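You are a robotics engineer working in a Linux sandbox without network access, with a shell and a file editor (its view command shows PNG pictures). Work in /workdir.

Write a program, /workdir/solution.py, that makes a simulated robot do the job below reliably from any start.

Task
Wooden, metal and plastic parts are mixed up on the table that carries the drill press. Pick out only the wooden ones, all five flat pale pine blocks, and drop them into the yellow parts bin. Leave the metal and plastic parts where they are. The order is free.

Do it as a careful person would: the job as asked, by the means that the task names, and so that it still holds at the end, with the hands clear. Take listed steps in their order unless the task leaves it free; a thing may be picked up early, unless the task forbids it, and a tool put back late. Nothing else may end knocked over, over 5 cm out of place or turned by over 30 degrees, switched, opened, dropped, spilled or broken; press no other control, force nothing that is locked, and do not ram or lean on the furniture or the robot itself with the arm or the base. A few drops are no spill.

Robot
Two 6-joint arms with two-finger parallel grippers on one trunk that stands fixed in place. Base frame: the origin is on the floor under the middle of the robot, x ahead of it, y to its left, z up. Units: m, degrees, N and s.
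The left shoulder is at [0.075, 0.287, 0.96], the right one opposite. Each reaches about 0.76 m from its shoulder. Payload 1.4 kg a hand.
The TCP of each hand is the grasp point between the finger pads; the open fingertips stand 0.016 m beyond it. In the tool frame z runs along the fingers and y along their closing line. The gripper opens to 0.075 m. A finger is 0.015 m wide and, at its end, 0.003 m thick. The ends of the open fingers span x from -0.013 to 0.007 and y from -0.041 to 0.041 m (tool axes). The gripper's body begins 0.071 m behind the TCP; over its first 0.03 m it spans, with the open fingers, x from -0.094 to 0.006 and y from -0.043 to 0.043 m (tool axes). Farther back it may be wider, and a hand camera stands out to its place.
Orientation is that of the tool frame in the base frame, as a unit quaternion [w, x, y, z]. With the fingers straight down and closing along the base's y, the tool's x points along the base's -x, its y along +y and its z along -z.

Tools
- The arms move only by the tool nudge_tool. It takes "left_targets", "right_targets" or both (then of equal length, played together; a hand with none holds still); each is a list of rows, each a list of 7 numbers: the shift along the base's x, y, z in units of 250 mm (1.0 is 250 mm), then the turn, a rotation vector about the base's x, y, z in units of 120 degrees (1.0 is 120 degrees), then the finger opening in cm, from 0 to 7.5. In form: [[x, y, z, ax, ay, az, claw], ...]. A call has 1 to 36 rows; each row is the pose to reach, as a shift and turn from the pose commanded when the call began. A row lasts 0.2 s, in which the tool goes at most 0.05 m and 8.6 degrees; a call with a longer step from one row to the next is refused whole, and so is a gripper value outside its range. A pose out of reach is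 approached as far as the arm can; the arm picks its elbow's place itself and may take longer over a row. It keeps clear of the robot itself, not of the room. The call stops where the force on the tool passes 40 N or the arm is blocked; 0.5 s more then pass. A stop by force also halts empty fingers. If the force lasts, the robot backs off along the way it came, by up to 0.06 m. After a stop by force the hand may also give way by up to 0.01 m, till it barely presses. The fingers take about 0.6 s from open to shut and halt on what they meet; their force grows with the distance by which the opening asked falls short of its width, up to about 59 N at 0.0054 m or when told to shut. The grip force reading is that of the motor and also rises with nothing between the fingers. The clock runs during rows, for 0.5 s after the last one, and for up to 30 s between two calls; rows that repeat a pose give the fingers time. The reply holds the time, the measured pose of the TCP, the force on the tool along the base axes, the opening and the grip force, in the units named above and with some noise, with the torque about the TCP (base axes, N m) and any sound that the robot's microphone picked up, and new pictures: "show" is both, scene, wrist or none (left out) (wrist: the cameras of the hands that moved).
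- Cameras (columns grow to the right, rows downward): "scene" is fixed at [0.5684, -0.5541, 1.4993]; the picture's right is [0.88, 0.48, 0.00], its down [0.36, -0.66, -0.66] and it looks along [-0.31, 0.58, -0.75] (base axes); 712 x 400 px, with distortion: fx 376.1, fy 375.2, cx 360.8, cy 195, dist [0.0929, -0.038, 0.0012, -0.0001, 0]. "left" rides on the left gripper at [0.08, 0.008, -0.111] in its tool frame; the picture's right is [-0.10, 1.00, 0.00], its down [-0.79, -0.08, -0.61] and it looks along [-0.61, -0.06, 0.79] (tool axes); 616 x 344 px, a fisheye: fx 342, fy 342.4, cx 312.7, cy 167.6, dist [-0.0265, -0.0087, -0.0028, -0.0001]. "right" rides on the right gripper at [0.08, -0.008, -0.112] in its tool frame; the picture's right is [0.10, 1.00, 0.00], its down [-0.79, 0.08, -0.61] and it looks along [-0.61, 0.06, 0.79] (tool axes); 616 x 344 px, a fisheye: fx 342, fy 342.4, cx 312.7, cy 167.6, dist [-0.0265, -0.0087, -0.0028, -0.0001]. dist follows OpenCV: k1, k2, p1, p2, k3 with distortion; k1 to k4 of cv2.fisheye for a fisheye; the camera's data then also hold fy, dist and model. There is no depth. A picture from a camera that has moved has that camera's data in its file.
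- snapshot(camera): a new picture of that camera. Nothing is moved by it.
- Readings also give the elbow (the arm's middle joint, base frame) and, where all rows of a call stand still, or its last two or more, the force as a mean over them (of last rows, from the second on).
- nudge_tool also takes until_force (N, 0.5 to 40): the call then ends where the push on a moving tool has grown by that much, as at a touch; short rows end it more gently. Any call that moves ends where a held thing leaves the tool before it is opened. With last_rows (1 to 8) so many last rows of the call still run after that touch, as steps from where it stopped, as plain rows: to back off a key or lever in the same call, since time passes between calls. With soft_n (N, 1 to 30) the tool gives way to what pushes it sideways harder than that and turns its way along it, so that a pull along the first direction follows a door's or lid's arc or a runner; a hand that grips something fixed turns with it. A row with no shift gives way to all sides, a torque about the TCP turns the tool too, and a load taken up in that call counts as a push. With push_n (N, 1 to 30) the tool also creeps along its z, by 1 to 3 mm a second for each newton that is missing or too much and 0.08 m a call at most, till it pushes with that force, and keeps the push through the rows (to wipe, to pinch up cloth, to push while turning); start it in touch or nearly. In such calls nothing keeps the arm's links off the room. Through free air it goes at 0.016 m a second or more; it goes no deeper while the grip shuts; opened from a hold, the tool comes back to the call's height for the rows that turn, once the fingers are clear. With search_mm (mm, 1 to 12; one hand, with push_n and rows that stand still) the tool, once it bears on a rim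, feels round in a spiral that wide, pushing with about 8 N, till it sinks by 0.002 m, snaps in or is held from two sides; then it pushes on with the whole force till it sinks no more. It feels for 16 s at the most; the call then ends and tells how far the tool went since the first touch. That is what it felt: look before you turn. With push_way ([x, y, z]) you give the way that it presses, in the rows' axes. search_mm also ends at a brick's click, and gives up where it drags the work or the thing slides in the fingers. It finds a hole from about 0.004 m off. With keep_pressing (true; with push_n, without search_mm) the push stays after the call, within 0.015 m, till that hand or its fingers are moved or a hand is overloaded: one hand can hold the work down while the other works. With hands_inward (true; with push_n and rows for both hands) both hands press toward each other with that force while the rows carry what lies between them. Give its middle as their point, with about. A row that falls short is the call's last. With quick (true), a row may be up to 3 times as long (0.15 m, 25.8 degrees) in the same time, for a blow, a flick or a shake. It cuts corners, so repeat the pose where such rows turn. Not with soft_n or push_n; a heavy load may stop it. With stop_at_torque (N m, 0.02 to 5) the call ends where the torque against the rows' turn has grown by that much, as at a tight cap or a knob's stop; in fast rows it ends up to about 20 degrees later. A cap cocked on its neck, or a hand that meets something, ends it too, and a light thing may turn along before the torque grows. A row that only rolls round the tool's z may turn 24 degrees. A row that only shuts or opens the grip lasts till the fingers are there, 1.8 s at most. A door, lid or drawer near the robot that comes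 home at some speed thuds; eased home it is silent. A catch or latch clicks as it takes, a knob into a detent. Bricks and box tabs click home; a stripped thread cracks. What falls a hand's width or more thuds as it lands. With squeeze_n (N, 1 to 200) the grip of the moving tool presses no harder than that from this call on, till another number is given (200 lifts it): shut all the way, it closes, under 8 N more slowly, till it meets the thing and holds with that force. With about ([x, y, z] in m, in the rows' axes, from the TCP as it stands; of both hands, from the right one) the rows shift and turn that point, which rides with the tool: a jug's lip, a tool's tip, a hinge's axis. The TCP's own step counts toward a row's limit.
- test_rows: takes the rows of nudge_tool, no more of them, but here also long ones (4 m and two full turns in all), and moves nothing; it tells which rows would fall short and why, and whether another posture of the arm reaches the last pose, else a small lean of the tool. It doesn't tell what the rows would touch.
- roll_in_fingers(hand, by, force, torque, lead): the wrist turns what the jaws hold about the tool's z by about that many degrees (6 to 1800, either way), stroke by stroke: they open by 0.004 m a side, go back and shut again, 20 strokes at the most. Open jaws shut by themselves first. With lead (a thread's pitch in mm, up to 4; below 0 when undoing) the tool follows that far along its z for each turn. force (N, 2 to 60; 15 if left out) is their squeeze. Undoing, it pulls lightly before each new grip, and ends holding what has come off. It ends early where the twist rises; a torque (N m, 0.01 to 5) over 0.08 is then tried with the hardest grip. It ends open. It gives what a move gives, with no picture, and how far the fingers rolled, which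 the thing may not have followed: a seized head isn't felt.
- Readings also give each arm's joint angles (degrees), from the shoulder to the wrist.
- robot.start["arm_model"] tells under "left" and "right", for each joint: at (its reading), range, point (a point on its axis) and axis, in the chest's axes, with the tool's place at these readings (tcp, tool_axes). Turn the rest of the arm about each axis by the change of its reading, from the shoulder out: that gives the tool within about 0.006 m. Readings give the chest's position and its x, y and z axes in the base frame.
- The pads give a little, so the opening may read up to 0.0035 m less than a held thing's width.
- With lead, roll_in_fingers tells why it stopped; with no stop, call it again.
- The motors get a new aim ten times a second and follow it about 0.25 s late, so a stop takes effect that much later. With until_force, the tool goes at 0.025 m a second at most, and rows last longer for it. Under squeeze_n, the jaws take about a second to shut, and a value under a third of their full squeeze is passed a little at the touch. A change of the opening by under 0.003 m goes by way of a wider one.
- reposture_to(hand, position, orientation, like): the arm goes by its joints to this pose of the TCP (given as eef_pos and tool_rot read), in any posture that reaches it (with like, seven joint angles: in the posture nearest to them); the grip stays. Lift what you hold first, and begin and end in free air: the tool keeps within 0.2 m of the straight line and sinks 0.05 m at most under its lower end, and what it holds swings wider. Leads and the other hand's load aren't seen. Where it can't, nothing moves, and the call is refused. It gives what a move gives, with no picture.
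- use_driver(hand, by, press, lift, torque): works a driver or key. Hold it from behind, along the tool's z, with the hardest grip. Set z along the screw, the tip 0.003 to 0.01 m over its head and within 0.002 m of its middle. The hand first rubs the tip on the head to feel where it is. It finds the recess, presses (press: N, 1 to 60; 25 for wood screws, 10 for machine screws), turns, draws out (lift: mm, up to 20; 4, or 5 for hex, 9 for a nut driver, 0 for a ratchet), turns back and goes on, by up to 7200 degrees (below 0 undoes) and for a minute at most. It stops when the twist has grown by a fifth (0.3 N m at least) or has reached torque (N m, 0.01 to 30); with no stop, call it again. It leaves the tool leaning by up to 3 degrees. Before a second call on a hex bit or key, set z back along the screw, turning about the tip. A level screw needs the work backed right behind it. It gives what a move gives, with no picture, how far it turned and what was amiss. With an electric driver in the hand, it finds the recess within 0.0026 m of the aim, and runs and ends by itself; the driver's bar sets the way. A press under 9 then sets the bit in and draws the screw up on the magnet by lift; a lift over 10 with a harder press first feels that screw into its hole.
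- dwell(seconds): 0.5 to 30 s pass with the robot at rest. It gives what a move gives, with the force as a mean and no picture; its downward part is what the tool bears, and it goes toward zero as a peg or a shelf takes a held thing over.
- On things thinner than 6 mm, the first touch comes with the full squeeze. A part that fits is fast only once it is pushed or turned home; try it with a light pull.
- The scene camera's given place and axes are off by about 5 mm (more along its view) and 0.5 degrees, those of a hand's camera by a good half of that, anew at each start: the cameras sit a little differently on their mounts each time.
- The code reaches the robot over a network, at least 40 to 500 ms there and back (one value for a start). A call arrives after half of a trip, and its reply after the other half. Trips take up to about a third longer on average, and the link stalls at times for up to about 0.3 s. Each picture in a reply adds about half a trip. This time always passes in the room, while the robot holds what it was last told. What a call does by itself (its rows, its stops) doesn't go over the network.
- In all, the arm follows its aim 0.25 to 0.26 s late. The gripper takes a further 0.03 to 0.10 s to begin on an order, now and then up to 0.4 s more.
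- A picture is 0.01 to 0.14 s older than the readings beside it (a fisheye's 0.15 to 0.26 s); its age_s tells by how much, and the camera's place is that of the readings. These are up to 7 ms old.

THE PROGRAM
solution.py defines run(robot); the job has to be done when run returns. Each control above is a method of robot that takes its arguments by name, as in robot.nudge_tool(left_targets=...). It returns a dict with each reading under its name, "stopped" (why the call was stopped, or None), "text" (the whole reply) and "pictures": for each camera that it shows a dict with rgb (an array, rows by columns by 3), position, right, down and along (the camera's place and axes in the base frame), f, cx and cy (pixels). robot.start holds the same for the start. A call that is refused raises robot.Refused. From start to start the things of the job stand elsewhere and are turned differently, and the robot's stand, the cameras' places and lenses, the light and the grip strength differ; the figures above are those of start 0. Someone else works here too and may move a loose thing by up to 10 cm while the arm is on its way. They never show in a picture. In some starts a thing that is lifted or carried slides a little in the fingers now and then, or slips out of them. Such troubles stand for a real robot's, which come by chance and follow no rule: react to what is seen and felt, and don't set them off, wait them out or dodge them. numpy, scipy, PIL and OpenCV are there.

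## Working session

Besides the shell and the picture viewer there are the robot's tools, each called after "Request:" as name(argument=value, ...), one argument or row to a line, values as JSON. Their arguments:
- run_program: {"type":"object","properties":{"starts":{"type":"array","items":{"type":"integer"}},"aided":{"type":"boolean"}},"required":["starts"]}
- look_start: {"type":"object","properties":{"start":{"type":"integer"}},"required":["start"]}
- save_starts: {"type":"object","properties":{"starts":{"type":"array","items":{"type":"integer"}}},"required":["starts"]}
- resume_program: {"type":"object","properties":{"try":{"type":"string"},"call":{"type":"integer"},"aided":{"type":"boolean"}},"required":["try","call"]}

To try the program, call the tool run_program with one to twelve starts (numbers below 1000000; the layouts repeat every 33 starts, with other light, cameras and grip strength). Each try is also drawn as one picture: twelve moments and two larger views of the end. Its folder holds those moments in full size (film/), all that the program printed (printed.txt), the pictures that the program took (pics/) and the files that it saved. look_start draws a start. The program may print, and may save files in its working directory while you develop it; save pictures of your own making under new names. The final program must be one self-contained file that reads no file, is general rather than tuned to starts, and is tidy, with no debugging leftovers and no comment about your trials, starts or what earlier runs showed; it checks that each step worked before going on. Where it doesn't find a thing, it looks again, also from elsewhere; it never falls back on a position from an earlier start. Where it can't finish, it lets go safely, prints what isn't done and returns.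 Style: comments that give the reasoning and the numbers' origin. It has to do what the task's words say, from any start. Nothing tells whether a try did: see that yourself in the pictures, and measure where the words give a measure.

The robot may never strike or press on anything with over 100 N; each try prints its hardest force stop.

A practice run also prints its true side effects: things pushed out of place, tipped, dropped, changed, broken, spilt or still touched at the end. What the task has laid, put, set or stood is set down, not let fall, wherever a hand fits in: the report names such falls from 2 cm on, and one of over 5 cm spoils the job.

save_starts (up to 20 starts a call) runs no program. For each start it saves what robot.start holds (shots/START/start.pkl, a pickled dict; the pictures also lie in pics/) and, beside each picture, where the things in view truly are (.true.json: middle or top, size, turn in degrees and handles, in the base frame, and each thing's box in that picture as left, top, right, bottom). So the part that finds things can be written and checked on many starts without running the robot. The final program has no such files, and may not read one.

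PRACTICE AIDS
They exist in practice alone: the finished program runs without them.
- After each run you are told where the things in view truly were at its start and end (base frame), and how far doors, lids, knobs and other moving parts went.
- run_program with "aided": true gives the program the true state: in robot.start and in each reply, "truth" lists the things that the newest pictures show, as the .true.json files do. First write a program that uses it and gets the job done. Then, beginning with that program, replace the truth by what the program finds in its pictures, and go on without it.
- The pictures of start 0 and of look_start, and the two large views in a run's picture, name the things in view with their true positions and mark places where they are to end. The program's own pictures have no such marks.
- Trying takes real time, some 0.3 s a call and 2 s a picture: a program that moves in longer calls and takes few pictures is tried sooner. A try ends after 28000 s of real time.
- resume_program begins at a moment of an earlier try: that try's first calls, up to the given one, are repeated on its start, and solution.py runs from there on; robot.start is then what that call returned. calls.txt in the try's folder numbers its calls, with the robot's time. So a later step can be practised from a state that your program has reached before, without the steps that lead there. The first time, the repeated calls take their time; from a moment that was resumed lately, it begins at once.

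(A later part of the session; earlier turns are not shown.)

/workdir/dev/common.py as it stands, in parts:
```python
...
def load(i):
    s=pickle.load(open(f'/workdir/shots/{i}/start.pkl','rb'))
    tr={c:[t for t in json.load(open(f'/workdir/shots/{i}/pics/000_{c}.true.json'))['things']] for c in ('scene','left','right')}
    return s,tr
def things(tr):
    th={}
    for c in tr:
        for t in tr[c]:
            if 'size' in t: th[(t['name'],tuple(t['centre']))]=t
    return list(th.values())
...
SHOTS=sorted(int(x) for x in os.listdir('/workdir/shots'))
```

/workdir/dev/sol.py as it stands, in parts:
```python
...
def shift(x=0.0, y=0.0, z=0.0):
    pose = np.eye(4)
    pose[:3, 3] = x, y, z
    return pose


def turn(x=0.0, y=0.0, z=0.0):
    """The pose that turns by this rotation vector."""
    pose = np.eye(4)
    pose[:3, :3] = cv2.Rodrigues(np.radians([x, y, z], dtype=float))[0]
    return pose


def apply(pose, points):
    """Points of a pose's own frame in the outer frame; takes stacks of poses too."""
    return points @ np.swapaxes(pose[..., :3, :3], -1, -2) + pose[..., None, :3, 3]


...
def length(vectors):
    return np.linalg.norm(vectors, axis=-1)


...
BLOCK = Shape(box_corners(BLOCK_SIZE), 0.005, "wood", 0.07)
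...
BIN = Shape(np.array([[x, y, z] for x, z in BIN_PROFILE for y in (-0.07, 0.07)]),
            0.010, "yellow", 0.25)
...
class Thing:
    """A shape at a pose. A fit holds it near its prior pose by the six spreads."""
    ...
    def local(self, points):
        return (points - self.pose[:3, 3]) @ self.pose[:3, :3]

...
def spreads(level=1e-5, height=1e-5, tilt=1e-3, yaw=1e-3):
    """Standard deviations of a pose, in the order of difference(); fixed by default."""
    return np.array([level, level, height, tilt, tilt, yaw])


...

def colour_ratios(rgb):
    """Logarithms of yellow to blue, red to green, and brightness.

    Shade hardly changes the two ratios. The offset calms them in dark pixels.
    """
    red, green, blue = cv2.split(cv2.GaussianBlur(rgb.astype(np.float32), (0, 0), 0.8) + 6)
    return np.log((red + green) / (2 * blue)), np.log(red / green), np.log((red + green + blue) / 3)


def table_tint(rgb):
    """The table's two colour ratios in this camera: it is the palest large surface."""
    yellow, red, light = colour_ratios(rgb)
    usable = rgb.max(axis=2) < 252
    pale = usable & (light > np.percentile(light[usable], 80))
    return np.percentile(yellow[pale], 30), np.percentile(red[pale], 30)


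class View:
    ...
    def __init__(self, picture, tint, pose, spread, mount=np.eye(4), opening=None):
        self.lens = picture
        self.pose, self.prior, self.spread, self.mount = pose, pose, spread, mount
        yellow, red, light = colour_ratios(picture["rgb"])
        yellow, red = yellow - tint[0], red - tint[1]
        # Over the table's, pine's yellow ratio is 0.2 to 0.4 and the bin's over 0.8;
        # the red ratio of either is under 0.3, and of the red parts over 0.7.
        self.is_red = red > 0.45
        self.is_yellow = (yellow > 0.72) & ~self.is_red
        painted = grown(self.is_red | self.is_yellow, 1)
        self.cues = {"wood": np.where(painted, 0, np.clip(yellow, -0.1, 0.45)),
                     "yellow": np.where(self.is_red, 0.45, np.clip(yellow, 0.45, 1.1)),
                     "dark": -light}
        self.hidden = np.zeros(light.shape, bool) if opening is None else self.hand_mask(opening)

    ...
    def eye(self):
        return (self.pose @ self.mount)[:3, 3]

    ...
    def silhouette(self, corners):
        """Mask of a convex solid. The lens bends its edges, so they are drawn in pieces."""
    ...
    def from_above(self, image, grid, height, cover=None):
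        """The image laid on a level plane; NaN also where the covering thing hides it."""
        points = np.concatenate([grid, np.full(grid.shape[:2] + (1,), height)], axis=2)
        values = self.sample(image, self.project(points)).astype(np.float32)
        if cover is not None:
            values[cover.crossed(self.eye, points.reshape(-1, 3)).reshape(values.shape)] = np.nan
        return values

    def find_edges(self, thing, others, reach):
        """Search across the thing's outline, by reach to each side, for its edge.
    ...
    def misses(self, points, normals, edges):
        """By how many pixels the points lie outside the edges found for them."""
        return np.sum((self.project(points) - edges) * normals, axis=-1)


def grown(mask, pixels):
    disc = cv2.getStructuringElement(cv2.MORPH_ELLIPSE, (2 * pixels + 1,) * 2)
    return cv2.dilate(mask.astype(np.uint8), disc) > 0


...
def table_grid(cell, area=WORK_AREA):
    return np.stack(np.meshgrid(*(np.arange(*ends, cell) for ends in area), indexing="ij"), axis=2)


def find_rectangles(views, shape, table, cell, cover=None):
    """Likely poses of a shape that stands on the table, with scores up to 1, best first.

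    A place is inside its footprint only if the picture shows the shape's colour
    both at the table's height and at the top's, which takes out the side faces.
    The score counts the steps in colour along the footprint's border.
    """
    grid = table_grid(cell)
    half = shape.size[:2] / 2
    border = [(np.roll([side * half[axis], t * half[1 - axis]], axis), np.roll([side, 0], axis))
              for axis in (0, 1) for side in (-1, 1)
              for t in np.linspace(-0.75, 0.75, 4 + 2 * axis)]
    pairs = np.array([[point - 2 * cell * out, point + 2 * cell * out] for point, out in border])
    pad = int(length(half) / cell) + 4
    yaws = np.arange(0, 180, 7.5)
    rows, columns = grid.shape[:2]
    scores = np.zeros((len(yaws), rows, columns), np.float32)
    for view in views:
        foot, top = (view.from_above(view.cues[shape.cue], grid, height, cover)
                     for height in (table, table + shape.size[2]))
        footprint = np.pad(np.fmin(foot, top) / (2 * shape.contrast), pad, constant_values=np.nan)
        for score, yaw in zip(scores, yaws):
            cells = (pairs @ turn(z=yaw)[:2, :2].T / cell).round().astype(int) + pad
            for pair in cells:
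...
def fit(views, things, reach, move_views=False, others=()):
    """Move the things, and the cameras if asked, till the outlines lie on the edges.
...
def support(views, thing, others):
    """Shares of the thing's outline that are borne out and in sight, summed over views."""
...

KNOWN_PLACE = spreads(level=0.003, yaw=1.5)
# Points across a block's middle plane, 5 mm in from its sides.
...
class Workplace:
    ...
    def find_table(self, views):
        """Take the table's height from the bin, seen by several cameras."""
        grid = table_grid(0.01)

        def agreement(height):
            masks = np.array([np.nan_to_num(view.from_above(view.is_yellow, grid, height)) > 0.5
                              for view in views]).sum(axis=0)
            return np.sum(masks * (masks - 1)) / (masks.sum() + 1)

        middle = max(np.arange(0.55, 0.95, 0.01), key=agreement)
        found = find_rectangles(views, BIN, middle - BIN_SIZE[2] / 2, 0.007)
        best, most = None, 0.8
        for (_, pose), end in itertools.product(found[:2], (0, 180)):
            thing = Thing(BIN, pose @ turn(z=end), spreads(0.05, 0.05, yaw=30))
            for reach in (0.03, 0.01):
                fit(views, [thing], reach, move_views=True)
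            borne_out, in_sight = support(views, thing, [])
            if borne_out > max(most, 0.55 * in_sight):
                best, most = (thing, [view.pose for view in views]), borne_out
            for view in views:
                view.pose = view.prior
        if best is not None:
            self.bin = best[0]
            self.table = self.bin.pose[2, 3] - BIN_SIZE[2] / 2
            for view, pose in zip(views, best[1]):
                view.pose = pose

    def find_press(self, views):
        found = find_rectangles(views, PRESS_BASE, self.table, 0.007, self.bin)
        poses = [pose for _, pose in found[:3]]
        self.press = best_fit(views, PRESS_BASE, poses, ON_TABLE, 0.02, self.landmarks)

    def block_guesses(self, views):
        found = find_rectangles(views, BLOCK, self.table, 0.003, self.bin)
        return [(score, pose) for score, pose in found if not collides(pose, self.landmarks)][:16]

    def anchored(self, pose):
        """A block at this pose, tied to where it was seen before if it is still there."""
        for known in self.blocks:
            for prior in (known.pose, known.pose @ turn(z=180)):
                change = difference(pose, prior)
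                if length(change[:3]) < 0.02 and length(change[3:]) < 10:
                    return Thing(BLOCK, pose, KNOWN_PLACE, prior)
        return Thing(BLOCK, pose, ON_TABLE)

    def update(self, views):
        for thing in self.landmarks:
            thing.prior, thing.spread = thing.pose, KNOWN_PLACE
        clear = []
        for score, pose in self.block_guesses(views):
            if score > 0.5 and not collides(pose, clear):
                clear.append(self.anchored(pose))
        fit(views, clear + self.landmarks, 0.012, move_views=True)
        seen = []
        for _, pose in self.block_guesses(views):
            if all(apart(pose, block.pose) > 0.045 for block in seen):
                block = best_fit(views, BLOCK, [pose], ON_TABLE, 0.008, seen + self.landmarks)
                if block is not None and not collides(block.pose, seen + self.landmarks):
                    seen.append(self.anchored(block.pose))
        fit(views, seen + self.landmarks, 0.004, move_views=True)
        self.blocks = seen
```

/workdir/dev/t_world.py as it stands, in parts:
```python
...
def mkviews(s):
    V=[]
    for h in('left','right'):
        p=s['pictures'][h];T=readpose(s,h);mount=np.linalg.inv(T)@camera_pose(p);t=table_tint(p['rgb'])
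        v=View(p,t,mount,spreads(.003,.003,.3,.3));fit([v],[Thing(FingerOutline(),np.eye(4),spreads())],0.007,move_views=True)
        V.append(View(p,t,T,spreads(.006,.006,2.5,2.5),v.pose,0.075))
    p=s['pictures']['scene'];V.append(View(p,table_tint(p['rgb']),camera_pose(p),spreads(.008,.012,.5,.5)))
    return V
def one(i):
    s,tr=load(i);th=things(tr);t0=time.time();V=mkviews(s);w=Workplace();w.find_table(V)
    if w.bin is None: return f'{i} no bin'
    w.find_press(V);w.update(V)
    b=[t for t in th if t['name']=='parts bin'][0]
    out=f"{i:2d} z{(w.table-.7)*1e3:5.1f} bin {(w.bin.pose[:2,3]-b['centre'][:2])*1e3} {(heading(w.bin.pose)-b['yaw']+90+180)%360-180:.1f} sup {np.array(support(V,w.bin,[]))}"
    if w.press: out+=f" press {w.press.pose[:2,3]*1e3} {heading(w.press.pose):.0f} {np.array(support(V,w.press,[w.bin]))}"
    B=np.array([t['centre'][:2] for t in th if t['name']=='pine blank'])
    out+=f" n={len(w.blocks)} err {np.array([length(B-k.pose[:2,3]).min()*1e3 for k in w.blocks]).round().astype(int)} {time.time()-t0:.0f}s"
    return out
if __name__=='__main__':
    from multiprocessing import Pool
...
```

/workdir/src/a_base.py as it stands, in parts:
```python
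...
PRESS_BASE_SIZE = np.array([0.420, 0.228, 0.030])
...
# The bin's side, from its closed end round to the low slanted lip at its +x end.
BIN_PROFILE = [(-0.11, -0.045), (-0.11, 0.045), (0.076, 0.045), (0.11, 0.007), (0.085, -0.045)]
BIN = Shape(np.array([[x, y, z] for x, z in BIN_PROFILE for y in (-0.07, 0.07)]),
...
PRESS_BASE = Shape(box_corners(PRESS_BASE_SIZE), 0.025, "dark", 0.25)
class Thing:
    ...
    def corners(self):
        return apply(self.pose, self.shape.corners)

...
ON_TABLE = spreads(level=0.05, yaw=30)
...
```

View /workdir/pics/z.png

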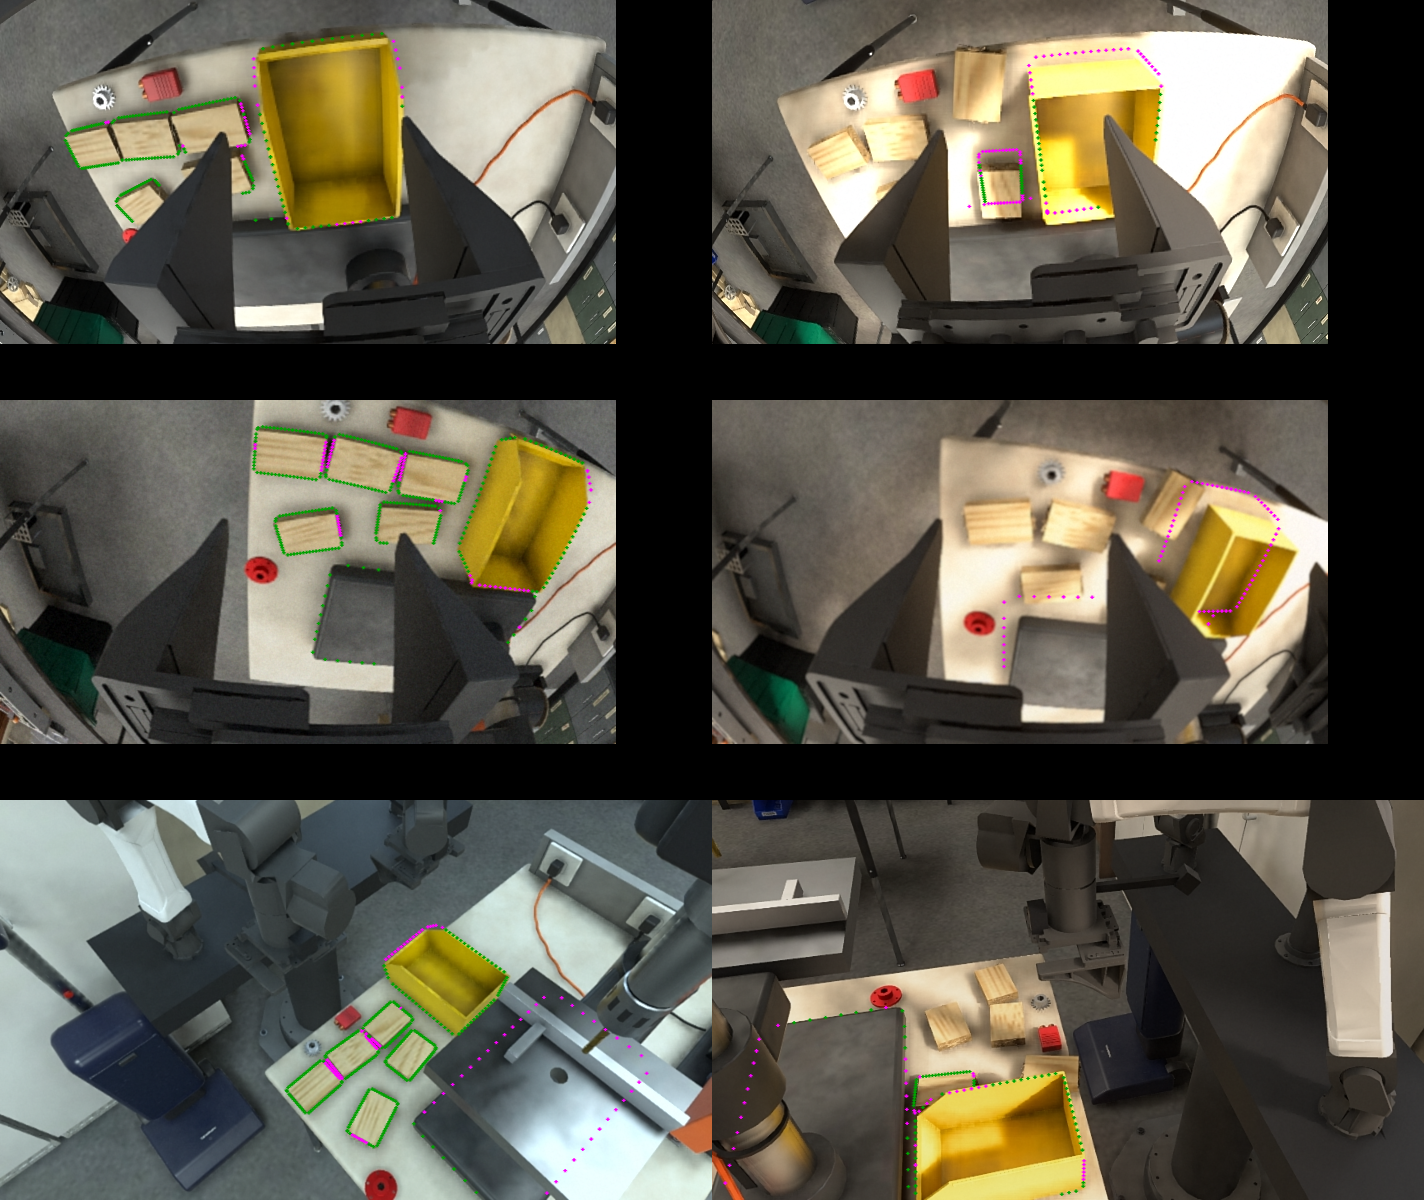

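```bash
cd /workdir/dev; cat > t3.py <<'E'
from t_world import *
import sol,pickle
from scipy.optimize import least_squares
np.set_printoptions(precision=2,suppress=True,linewidth=200)
def one(i):
    s,tr=load(i);V=mkviews(s);th=things(tr)
    b=[t for t in th if t['name']=='parts bin'][0];B=Thing(BIN,shift(*b['centre'])@turn(z=b['yaw']-90),spreads())
    K=[Thing(BLOCK,shift(*t['centre'][:2],.7095)@turn(z=t['yaw']),spreads()) for t in th if t['name']=='pine blank']
    fit(V,[B],.06,True);fit(V,[B]+K,.02,True);fit(V,[B]+K,.006,True)
    return i,[v.pose for v in V],B.pose,[k.pose for k in K],[np.sum([support([v],k,K+[B]) for k in K],0) for v in V]
if __name__=='__main__':
    from multiprocessing import Pool
    cv2.setNumThreads(1)
    R=Pool(2).map(one,SHOTS);pickle.dump(R,open('truefit.pkl','wb'))
    print([(r[0],j,round(a/b,2)) for r in R for j,(a,b) in enumerate(r[4]) if a/b<.65])
    for i in (82,39,8,83,5):
        r=[r for r in R if r[0]==i][0];V=mkviews(load(i)[0]);v=V[0];v.pose=r[1][0];rgb=v.lens['rgb'];y,_,_=colour_ratios(rgb)
        bm=v.silhouette(apply(r[2],BIN.corners));km=np.any([v.silhouette(apply(k,BLOCK.corners)) for k in r[3]],0)
        tm=v.silhouette(np.vstack([apply(k,BLOCK.corners) for k in r[3]]+[apply(r[2],BIN.corners)]))&~grown(bm|km,4)
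        for n,m in(('bin',~grown(~bm,3)),('wood',~grown(~km,3)&~bm),('table',tm)):
            m=m&~v.hidden;G=rgb[...,1]
            print(i,n.ljust(5),np.array([np.median(y[m&(G>=a)&(G<b)]) if (m&(G>=a)&(G<b)).sum()>20 else np.nan for a,b in zip((100,140,170,190,205,215,225,235,243,250,254),(140,170,190,205,215,225,235,243,250,254,256))]))
E
export OPENBLAS_NUM_THREADS=1; python3 t3.py
cat > t4.py <<'E'
from t_world import *
import pickle,collections
np.set_printoptions(precision=3,suppress=True,linewidth=200)
R=pickle.load(open('truefit.pkl','rb'));acc=collections.defaultdict(list)
for i,P,Bp,Kp,sup in R:
    V=mkviews(load(i)[0]);B=Thing(BIN,Bp,spreads())
    for v,p,(a,b) in zip(V,P,sup):
        if a/b<.7: continue
        v.pose=p;pts,n,e,_=v.find_edges(B,[],.008);m=v.misses(pts,n,e)
        g=(v.misses(pts+1e-5*Bp[:3,:3].T[:,None],n,e)-m).T/1e-5
        for q,mm,gg in zip(B.local(pts),m,g):
            k=length(BIN.points-q).argmin()
            if np.isfinite(mm): acc[tuple(sorted(map(tuple,(BIN.normals[k]*[1,np.sign(q[1]+1e-9),1]).round(1)+0.0)))].append(np.r_[gg*[1,np.sign(q[1]+1e-9),1],mm])
for k,a in acc.items():
    a=np.array(a);w=np.ones(len(a))
    for _ in range(10):
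        x=-np.linalg.solve(a[:,:3].T@(w[:,None]*a[:,:3])+np.eye(3)*1e6,a[:,:3].T@(w*a[:,3]));r=a[:,3]+a[:,:3]@x;w=1/(1+r*r)
    print(np.array(k).ravel(),len(a),'move mm',(x*1e3).round(1),np.median(abs(r)).round(2))
E
python3 t4.py
```

```text
[(82, 0, np.float64(0.64))]
82 bin   [1.64 1.25 1.08 0.95 1.63 1.51 1.36 1.24 1.14 0.65 0.46]
82 wood  [0.6  0.51 0.48 0.47 0.45 0.43 0.4  0.37 0.34 0.31 0.24]
82 table [0.35 0.3  0.27 0.26 0.24 0.24 0.3  0.28 0.19 0.16 0.02]
39 bin   [1.8  1.56 1.25 1.09 1.06 1.34 0.9  0.88  nan  nan  nan]
39 wood  [0.39 0.35 0.35 0.39 0.36 0.34 0.31 0.28 0.25 0.23 0.22]
39 table [0.15 0.13 0.13 0.13 0.12 0.11 0.12 0.13 0.1  0.07 0.05]
8 bin   [1.7  0.86 2.09 1.67 1.5  1.41  nan  nan  nan  nan  nan]
8 wood  [0.43 0.39 0.38 0.41 0.42 0.37 0.34 0.31 0.29 0.27  nan]
8 table [0.22 0.18 0.18 0.17 0.17 0.17 0.16 0.14  nan  nan 0.  ]
83 bin   [1.97 1.03 0.89 0.79  nan  nan  nan  nan  nan  nan  nan]
83 wood  [0.5  0.42 0.38  nan  nan  nan  nan  nan  nan  nan  nan]
83 table [0.25 0.22 0.2   nan  nan  nan  nan  nan  nan  nan  nan]
5 bin   [1.56 2.08 0.89 1.04 1.15 1.01 0.88 0.7  0.49  nan  nan]
5 wood  [0.49 0.44 0.4  0.4   nan  nan  nan  nan  nan  nan  nan]
5 table [0.29 0.22 0.2  0.1   nan  nan 0.05 0.05 0.05  nan  nan]
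[ 0.  0. -1.  0.  1.  0.] 2460 move mm [-0.  -1.2 -0.4] 0.3
[ 0.   1.   0.   0.9  0.  -0.4] 457 move mm [ 3.1 -1.4 -1.5] 0.49
[0.  1.  0.  0.7 0.  0.7] 541 move mm [-3.4 -0.9 -3.1] 0.77
[-1.  0.  0.  0.  0. -1.] 1023 move mm [ 0.9  0.  -1.1] 0.45
[-1.  0.  0.  0.  1.  0.] 1101 move mm [ 0.6 -0.3 -0. ] 0.48
[0.  0.  1.  0.7 0.  0.7] 356 move mm [-0.8 -0.  -1.4] 1.34
[0. 0. 1. 0. 1. 0.] 2777 move mm [-0.   1.3 -2. ] 0.38
[-1.  0.  0.  0.  0.  1.] 869 move mm [ 0.2  0.  -0.1] 0.38
[ 0.7  0.   0.7  0.9  0.  -0.4] 1043 move mm [ 1.6  0.  -1.4] 0.98
[ 0.   0.  -1.   0.9  0.  -0.4] 9 move mm [ 1.5  0.  -0.9] 1.54
```

```bash
cd /workdir/src; python3 - <<'E'
s=open('a_base.py').read()
s=s.replace("[(-0.11, -0.045), (-0.11, 0.045), (0.076, 0.045), (0.11, 0.007), (0.085, -0.045)]","[(-0.11, -0.045), (-0.11, 0.044), (0.068, 0.044), (0.111, 0.004), (0.088, -0.045)]")
open('a_base.py','w').write(s)
s=open('b_view.py').read()
a=s.index('def colour_ratios');b=s.index('def table_tint')
s=s[:a]+'''def colour_ratios(rgb):
    """Logarithms of yellow to blue, red to green, and brightness.

    Shade hardly changes the two ratios. The offset calms them in dark pixels, and
    the gain undoes the cameras' fading of colours that come close to white.
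    """
    offset = 6
    red, green, blue = cv2.split(cv2.GaussianBlur(rgb.astype(np.float32), (0, 0), 0.8) + offset)
    gain = np.interp(green - offset, [200, 240, 252, 255], [1, 1.25, 1.6, 2]).astype(np.float32)
    return (gain * np.log((red + green) / (2 * blue)), np.log(red / green),
            np.log((red + green + blue) / 3))


'''+s[b:]
s=s.replace("def find_rectangles(views, shape, table, cell, cover=None):","def find_rectangles(views, shape, table, cell, cover=None, yaws=np.arange(0, 180, 7.5)):").replace("    yaws = np.arange(0, 180, 7.5)\n","")
s=s.replace("yellow > 0.72","yellow > 0.7")
open('b_view.py','w').write(s)
s=open('c_world.py').read()
s=s.replace("for reach in (0.03, 0.01):","for reach in (0.06, 0.015):")
a=s.index('    def find_press');b=s.index('    def block_guesses')
s=s[:a]+'''    def find_press(self, views):
        """Find the press by its dark base, whose long side faces the robot.

        Its own table hides much of it, so it is enough that this side and the
        free end are both seen: a dark corner with the pale table all round it.
        """
        found = find_rectangles(views, PRESS_BASE, self.table, 0.007, self.bin,
                                yaws=np.arange(75, 106, 5))
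        most = 3
        for _, pose in found[:12]:
            press = Thing(PRESS_BASE, pose, ON_TABLE)
            fit(views, [press], 0.02, others=[self.bin])
            side = end = 0
            for view in views:
                points, normals, edges, _ = view.find_edges(press, [self.bin], 0.004)
                x, y, _ = press.local(points[np.abs(view.misses(points, normals, edges)) < 2]).T
                side += np.sum(y > PRESS_BASE_SIZE[1] / 2 - 0.001)
                end += np.sum(x < 0.001 - PRESS_BASE_SIZE[0] / 2)
            if min(side, end) > most:
                self.press, most = press, min(side, end)
        self.dbg=most

    def find_parts(self, view):
        """Boxes round the small things on the table that are no blocks.

        They are red or full of edges, while the table is plain. Thin lines, such
        as the table's own edges, are wiped out.
        """
        cell = 0.002
        grid = table_grid(cell)
        known = np.any([view.silhouette(thing.corners())
                        for thing in self.blocks + self.landmarks], axis=0)
        dark, red, known = (view.from_above(image, grid, self.table + PART_HEIGHT / 2)
                            for image in (view.cues["dark"], view.is_red, known))
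        busy = (np.hypot(*np.gradient(dark)) > 0.075) | (red > 0.5)
        busy &= ~grown(known > 0.5, 3) & (length(grid - view.eye[:2]) < 1.5 * (view.eye[2] - self.table))
        busy = grown(~grown(~grown(busy, 3), 9), 6)
        parts = []
        for contour in cv2.findContours(busy.astype(np.uint8), cv2.RETR_EXTERNAL,
                                        cv2.CHAIN_APPROX_NONE)[0]:
            middle, size, yaw = cv2.minAreaRect(
                grid[contour[:, 0, 1], contour[:, 0, 0]].astype(np.float32))
            if max(size) < 0.085:
                parts.append((shift(*middle, self.table + PART_HEIGHT / 2) @ turn(z=yaw),
                              np.array([*size, PART_HEIGHT])))
        return parts

'''+s[b:]
s=s.replace("KNOWN_PLACE =","PART_HEIGHT = 0.018\nKNOWN_PLACE =")
open('c_world.py','w').write(s)
E
cat a_base.py b_view.py c_world.py > ../dev/sol.py; cd ../dev; python3 - <<'E'
s=open('t_world.py').read()
s=s.replace("{np.array(support(V,w.press,[w.bin]))}","{w.dbg}").replace('''    return out
''','''    P=[t for t in th if t['name'] not in('pine blank','parts bin')]
    for v in V[:2]:
        out+=' |'
        for p,sz in w.find_parts(v):
            d=[length(p[:2,3]-t['centre'][:2]) for t in P];k=np.argmin(d)
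            out+=f" {P[k]['name'][0]}{d[k]*1e3:.0f}:{sz[0]*1e3:.0f}x{sz[1]*1e3:.0f}" if d[k]<.03 else f" ?{(p[:2,3]*100).round().astype(int)}"
    return out
''').replace(" sup {np.array(support(V,w.bin,[]))}","").replace(" {time.time()-t0:.0f}s","")
open('t_world.py','w').write(s)
E
export OPENBLAS_NUM_THREADS=1; python3 t4.py; python3 t_world.py
```

```text
[ 0.  0. -1.  0.  1.  0.] 2445 move mm [-0.  -1.2 -0.4] 0.3
[ 0.   1.   0.   0.9  0.  -0.4] 467 move mm [ 1.1 -1.5 -0.5] 0.55
[-1.  0.  0.  0.  0. -1.] 1019 move mm [ 0.9  0.  -1.1] 0.44
[-1.  0.  0.  0.  1.  0.] 965 move mm [ 0.6 -0.3 -0. ] 0.49
[0. 0. 1. 0. 1. 0.] 2629 move mm [-0.   1.5 -1. ] 0.34
[ 0.7  0.   0.7  0.9  0.  -0.4] 1497 move mm [ 2.  -0.   0.1] 1.27
[0.  1.  0.  0.7 0.  0.7] 608 move mm [-1.5 -0.4 -1.6] 0.5
[-1.  0.  0.  0.  0.  1.] 868 move mm [0.1 0.  0.7] 0.38
[ 0.   0.  -1.   0.9  0.  -0.4] 35 move mm [ 3.5 -0.  -2.5] 1.11
[0.  0.  1.  0.7 0.  0.7] 80 move mm [ 0.3 -0.  -0.2] 1.61
 0 z -0.8 bin [ 3.8 -0.7] 0.3 press [701.8  72.6] 91 11 n=5 err [1 2 1 2 2] | b3:76x54 s22:73x61 ?[29 38] ?[26 30] | w8:61x62 s6:30x40 b5:50x62 ?[29 24]
 1 z -0.2 bin [-4.6  1.4] -0.5 press [737.2  69.3] 89 11 n=5 err [5 3 3 3 8] | b7:70x48 s15:58x47 ?[ 32 -14] | ?[ 66 -21] s4:31x47 b4:48x62 ?[ 32 -21] ?[28 12]
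 2 z  2.5 bin [-0.9  4.1] -0.4 press [650.5  27.7] 90 5 n=4 err [7 6 6 6] | ?[43 54] b13:68x54 ?[29 36] s26:78x62 | w14:59x59 s13:31x28 b12:64x56 ?[29 19]
 3 z  6.3 bin [-2.3  0.8] 1.3 press [633.8  27. ] 92 7 n=5 err [9 6 6 5 6] | s26:42x72 b21:76x70 | w17:59x61 b4:36x63
 4 z  2.8 bin [4.4 0.2] 0.0 n=5 err [3 2 3 3 2] | w18:40x73 ?[36 54] s9:35x44 b9:73x50 | w14:38x60 b13:38x26
 5 z -7.4 bin [-1.7  1.6] 0.7 press [ 688.9 -172.9] 87 8 n=5 err [4 3 4 5 5] | b9:72x50 s27:82x51 ?[28 36] | s4:30x33 b5:53x68
 6 z  4.7 bin [ 8.2 -3.2] 1.0 press [609.7  22. ] 90 9 n=4 err [7 8 8 8] | ?[42 -5] ?[38 54] s7:42x61 | w3:60x64 b13:56x64 ?[26  5]
 7 z -3.6 bin [-6.2 -6.6] -0.5 press [631.1  14.4] 90 8 n=5 err [9 8 7 6 7] | w16:55x71 s10:37x49 b16:76x60 | w16:64x58 b13:52x62
 8 z  0.6 bin [3.5 0.2] -0.3 press [654.4  72.4] 90 10 n=5 err [4 3 4 4 4] | b7:72x58 | w3:59x61 b4:40x62
 9 z  0.5 bin [-17.8   1. ] -0.2 press [677.6  25.3] 91 6 n=5 err [13 15 13 13 14] | ?[43 54] ?[27 33] | ?[ 60 -30] b16:60x48 ?[26  9]
10 z -1.2 bin [-12.8   0.3] -0.2 press [689.6  26.7] 90 15 n=5 err [ 8 10  9  9 11] | ?[42 54] b11:46x72 ?[28 32] | b10:44x64 ?[ 28 -26] ?[25 10]
11 z  0.9 bin [3.  4.8] -0.1 press [703.4  80.5] 90 18 n=5 err [5 5 8 5 7] | ?[38 54] s7:37x40 b11:72x50 ?[ 29 -13] ?[28 37] | w7:61x61 s8:30x37 b2:62x50
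12 z -1.9 bin [-5.1  2.3] 0.4 press [691.   76.1] 90 13 n=5 err [7 8 7 8 8] | b9:71x49 ?[27 35] | w19:64x58 b10:48x62 ?[28 20]
13 z -9.3 bin [-0.8 -2.2] 0.6 press [187.3  76.8] 90 6 n=5 err [3 3 2 2 1] | ?[ 44 -44] b3:66x34 s5:38x41 ?[28 38] | w18:32x52 b6:60x36 s12:46x31
14 z -7.2 bin [-8.3 11.2] 0.7 press [686.9  84.2] 90 8 n=5 err [15 15 15 15 15] | b21:69x50 ?[ 30 -12] ?[27 40] | w23:61x59 s23:31x37 b17:52x60 ?[28 24] ?[27 14]
15 z  2.0 bin [-1.8  3.3] -0.1 press [747.6  77.8] 89 7 n=6 err [  7   7   6   6   2 304] | b13:60x64 ?[33 42] | ?[ 66 -21] b9:60x54 ?[ 32 -22] ?[29 13]
16 z  5.7 bin [7.  3.4] -0.7 n=4 err [9 8 7 8] | b9:67x55 ?[34 39] | ?[ 67 -20] b4:58x58 ?[ 34 -21] ?[31 14]
17 z -1.7 bin [7.  8.1] 0.0 press [707.5  77.1] 89 10 n=5 err [8 5 6 7 7] | b13:69x63 | w9:58x64 s9:24x24 b5:47x63 ?[29  9]
18 z -8.2 bin [-4.4 -1.6] 0.5 press [675.8  20.4] 90 12 n=5 err [8 7 8 9 9] | ?[42 54] s7:31x34 b11:50x70 ?[28 32] ?[ 28 -17] | w12:58x52 s13:38x32 b17:65x60 ?[28 18] ?[28  6]
19 z -5.4 bin [-16.   -0.3] -1.1 press [681.9  72.5] 90 6 n=5 err [12 12 13 14 13] | b18:69x59 | ?[ 59 -23] s16:30x38 b14:60x48 ?[28 29] ?[27 18] ?[26 12]
33 z  4.5 bin [ 0.9 -1.3] 1.3 press [699.1  76. ] 90 14 n=5 err [2 2 1 1 1] | b6:52x68 s21:74x58 ?[28 37] ?[26 27] | w9:61x59 s4:23x23 b9:54x64
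34 z -6.5 bin [-11.4   0.4] 0.5 press [732.6  72.1] 93 13 n=5 err [10 12 12 10 12] | b11:70x46 s23:42x60 ?[ 31 -14] | ?[ 65 -20] s14:31x34 b10:48x62 ?[ 31 -22] ?[27 12]
35 z  4.7 bin [1.5 1.6] -0.4 press [691.3  22.1] 92 8 n=5 err [4 4 5 4 4] | ?[43 54] s9:25x28 b5:62x46 ?[29 35] ?[ 28 -16] | w12:61x61 s4:37x38 b11:68x60
36 z  5.2 bin [ 2.3 -0.1] 1.2 press [604.6  25.3] 94 6 n=5 err [2 3 1 3 2] | ?[61 53] s6:35x37 b18:80x75 | w9:59x59
37 z  1.2 bin [ 7.3 -3.2] -0.8 press [656.   20.6] 89 9 n=5 err [3 4 5 4 4] | ?[ 58 -29] ?[38 54] s6:38x44 b6:70x50 ?[29 12] | b4:70x44 ?[ 24 -35]
38 z-11.3 bin [-3.8 -2.7] 1.3 press [700.1  72.6] 90 8 n=5 err [5 4 5 3 3] | b6:70x46 s23:75x58 | w8:61x62 b10:51x65 s12:30x40
39 z 12.0 bin [-7.2  1.8] 2.1 press [644.3  32. ] 91 11 n=5 err [ 3  5  5 12  7] | s21:43x58 | w12:61x62 b6:45x64 ?[24  6]
40 z  0.2 bin [-7.1 -3. ] -0.4 press [639.4  18.3] 86 10 n=5 err [7 7 6 6 6] | w19:51x71 b5:73x61 s12:40x52 | w16:58x64 s7:40x32 b11:63x53
41 z-13.7 bin [-3.2 -1.3] -0.8 press [634.6  67.2] 89 14 n=5 err [2 2 4 3 3] | b7:70x46 s18:44x64 | w10:61x61 b5:64x44 ?[24 10]
42 z  4.1 bin [-13.8   0.6] 0.1 press [690.5  26.6] 90 8 n=5 err [ 8 10 10  9 10] | ?[43 53] b13:49x77 ?[28 32] | w19:58x64 b11:49x67 ?[27  5]
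43 z -3.5 bin [-14.5  -0.6] -0.0 n=5 err [10 11 12 12 10] | ?[59 -9] ?[42 54] s12:38x40 b12:75x46 ?[28 33] ?[ 28 -18] | ?[ 59 -18] w24:54x62 s12:30x30 b12:44x62
44 z  3.4 bin [-0.1  5.5] -0.1 press [685.5  78.2] 90 12 n=4 err [7 7 7 8] | s12:33x34 b11:51x73 ?[ 28 -13] ?[28 38] | ?[ 64 -22] s12:31x31 b3:62x60
45 z -7.6 bin [ 3.6 -5.6] -0.8 press [684.4  59.4] 89 10 n=5 err [8 5 6 7 8] | s5:34x37 b6:68x48 ?[29 37] ?[ 28 -14] | w15:64x54 b7:50x65
46 z -0.9 bin [-2.5 -4.8] -0.0 press [685.8  69.7] 91 9 n=5 err [5 6 6 5 5] | s7:38x42 b8:46x70 ?[31 21] ?[ 28 -14] | w12:58x64 b9:62x46 ?[29 19] ?[28  8]
47 z -9.8 bin [-5.4 -4. ] 0.4 press [693.3  69. ] 91 9 n=5 err [8 8 8 8 7] | b11:68x54 ?[ 30 -13] ?[28 38] | ?[ 66 -34] ?[ 59 -36] b11:72x44 s25:33x27 ?[ 29 -32]
48 z -2.5 bin [ 6.7 -0.1] -0.1 press [759.5  74. ] 89 4 n=5 err [4 2 4 6 4] | s5:38x45 b5:58x58 ?[ 33 -15] ?[28 28] | ?[ 59 -37] b6:68x46 s9:34x42 ?[ 33 -31] ?[29  7] ?[26 -9]
49 z  3.0 bin [-1.  -9.6] 0.4 press [753.1  72.3] 91 7 n=5 err [8 6 7 7 6] | ?[52 54] ?[45 54] b7:70x50 ?[33 38] | ?[ 61 -36] b15:68x52 ?[ 33 -31] ?[27 -8]
50 z -1.6 bin [10.  4.] -0.5 press [710.3  71.2] 89 11 n=5 err [7 1 2 4 6] | s9:34x41 ?[30 38] | w7:60x66 b3:64x56 ?[29  7]
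51 z  0.1 bin [-2.8 -2.3] 0.9 press [696.4  22.5] 90 9 n=5 err [4 4 5 5 6] | ?[42 54] b11:71x57 s29:70x77 ?[28 33] | w8:58x52 b10:64x46 ?[26  2]
52 z -0.7 bin [-12.1  -5.3] -0.6 press [674.8  61.9] 90 8 n=5 err [13 11 12 14 12] | s12:35x37 b12:68x48 ?[28 38] ?[ 28 -13] | w22:58x64 s11:31x34 b17:52x60
66 z  0.4 bin [13.9  2. ] 0.4 press [716.2 128.8] 90 8 n=5 err [10 12 11 13 13] | s9:34x38 b4:56x60 ?[ 30 -13] ?[30 39] ?[26 29] | ?[ 63 -20] s11:28x31 b8:50x62 ?[32 38]
67 z -5.4 bin [-12.9  -0.7] -0.4 press [737.   72.2] 90 16 n=5 err [15 15 15 13 13] | b18:50x76 ?[33 40] | ?[ 64 -21] s16:24x24 b17:46x60 ?[ 31 -22] ?[27 13]
68 z  5.5 bin [-4.6  3.5] 0.6 press [693.7  29.3] 90 11 n=5 err [7 6 6 7 7] | ?[42 54] b12:48x74 ?[28 36] ?[ 30 -16] | w17:59x59 b6:62x44 ?[28  6]
69 z  2.1 bin [ 1.1 -3.9] 1.0 press [605.   20.2] 90 7 n=4 err [3 1 1 2] | ?[26  9] s15:45x64 | w11:53x65 b8:35x61 ?[26  8]
70 z -4.0 bin [ 0.4 -4.6] 0.1 press [649.7  19.2] 91 12 n=5 err [3 3 4 4 4] | w17:49x72 ?[35 54] s4:34x41 b7:72x50 | w10:56x64 b6:56x32
71 z -5.1 bin [-8.4 -2.5] 1.3 press [689.9  72.5] 91 18 n=5 err [5 9 8 7 6] | s7:25x25 b17:62x72 ?[ 28 -12] | ?[ 61 -21] s14:30x28 b15:66x56 ?[27 14]
72 z  2.4 bin [-5.6  0.2] 1.4 press [642.3  26.3] 90 13 n=5 err [2 4 4 6 5] | s16:58x46 b23:84x74 | w12:59x61 b3:41x64 ?[24  9]
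73 z -0.4 bin [-8.8 -3.1] -0.9 press [637.4  19.9] 89 10 n=5 err [11 12  9  9  9] | ?[ 55 -31] b11:70x64 s17:52x52 | ?[ 55 -30] s11:30x44 b9:70x62 ?[23  8]
74 z -2.3 bin [-8.7  3.4] -0.4 press [643.6  77.4] 90 15 n=5 err [7 7 8 7 8] | b15:70x54 | w14:61x61 b13:54x64 ?[23 10]
75 z  4.2 bin [-11.4  -3.2] -1.0 press [674.   12.9] 90 6 n=5 err [12 12 11  9 10] | s11:35x44 b17:72x58 ?[28 31] ?[ 28 -17] | w21:66x58 s19:37x44 b14:53x78 ?[27  2]
76 z  2.4 bin [-12.   -2.4] 0.5 press [685.8  25. ] 91 14 n=5 err [7 8 8 9 8] | s6:25x31 ?[28 30] | ?[ 60 -30] s13:33x38 b16:60x56 ?[27  8]
77 z  2.2 bin [-0.7  0.5] -0.3 press [685.2  75.1] 90 12 n=5 err [5 5 4 4 6] | s13:27x27 b8:47x73 ?[29 39] ?[ 28 -13] | w11:59x62 s11:31x34 b3:62x56
78 z -5.9 bin [ 5.2 -5.3] 0.1 press [690.4  63.1] 90 15 n=5 err [7 6 7 8 7] | b2:44x72 ?[29 38] | b9:61x53 s8:42x37 ?[26 11]
79 z -4.6 bin [-8.4 -4.5] -0.0 press [679.4  61.9] 90 8 n=5 err [11 12 12 11 11] | | w19:58x66 b4:46x68 ?[29 19] ?[28  8]
80 z -4.4 bin [3.8 9. ] 1.3 press [692.3  80.1] 90 7 n=5 err [ 8  9  8 10 10] | b9:68x58 s19:77x66 ?[29 39] | w8:61x61 s9:28x30 b6:64x56
81 z -0.2 bin [6.6 6.6] -0.3 press [751.2  69.7] 85 8 n=5 err [6 7 7 6 9] | s11:33x31 b8:67x47 ?[ 34 -14] ?[27 29] | ?[ 67 -21] b1:60x50 ?[ 33 -22] ?[29 11]
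82 z -1.7 bin [8.8 5.8] 0.8 press [745.5  79.1] 94 6 n=5 err [12  9 13 11 15] | s11:28x34 b4:68x60 ?[ 35 -10] ?[33 38] | ?[ 68 -20] b4:60x66 ?[ 35 -21] ?[31 14]
83 z -6.1 bin [1.8 0.6] 0.2 press [689.3  69.1] 90 11 n=5 err [1 0 3 2 1] | ?[37 54] b10:70x60 ?[28 37] | ?[ 61 -25] s6:25x31 b2:60x50
84 z  0.2 bin [-5.2  3.3] 0.3 press [674.6  28.7] 91 9 n=5 err [ 7  7  8  9 10] | b12:75x53 ?[28 34] | w13:54x58 b7:62x42 ?[28 17] ?[27  8]
85 z  5.9 bin [-10.9  -4.5] -0.8 press [689.9  67.8] 90 7 n=5 err [ 8  8  9 11 10] | ?[38 54] ?[28 36] | s14:28x27 b9:46x64 ?[27 19] ?[27 14]
```

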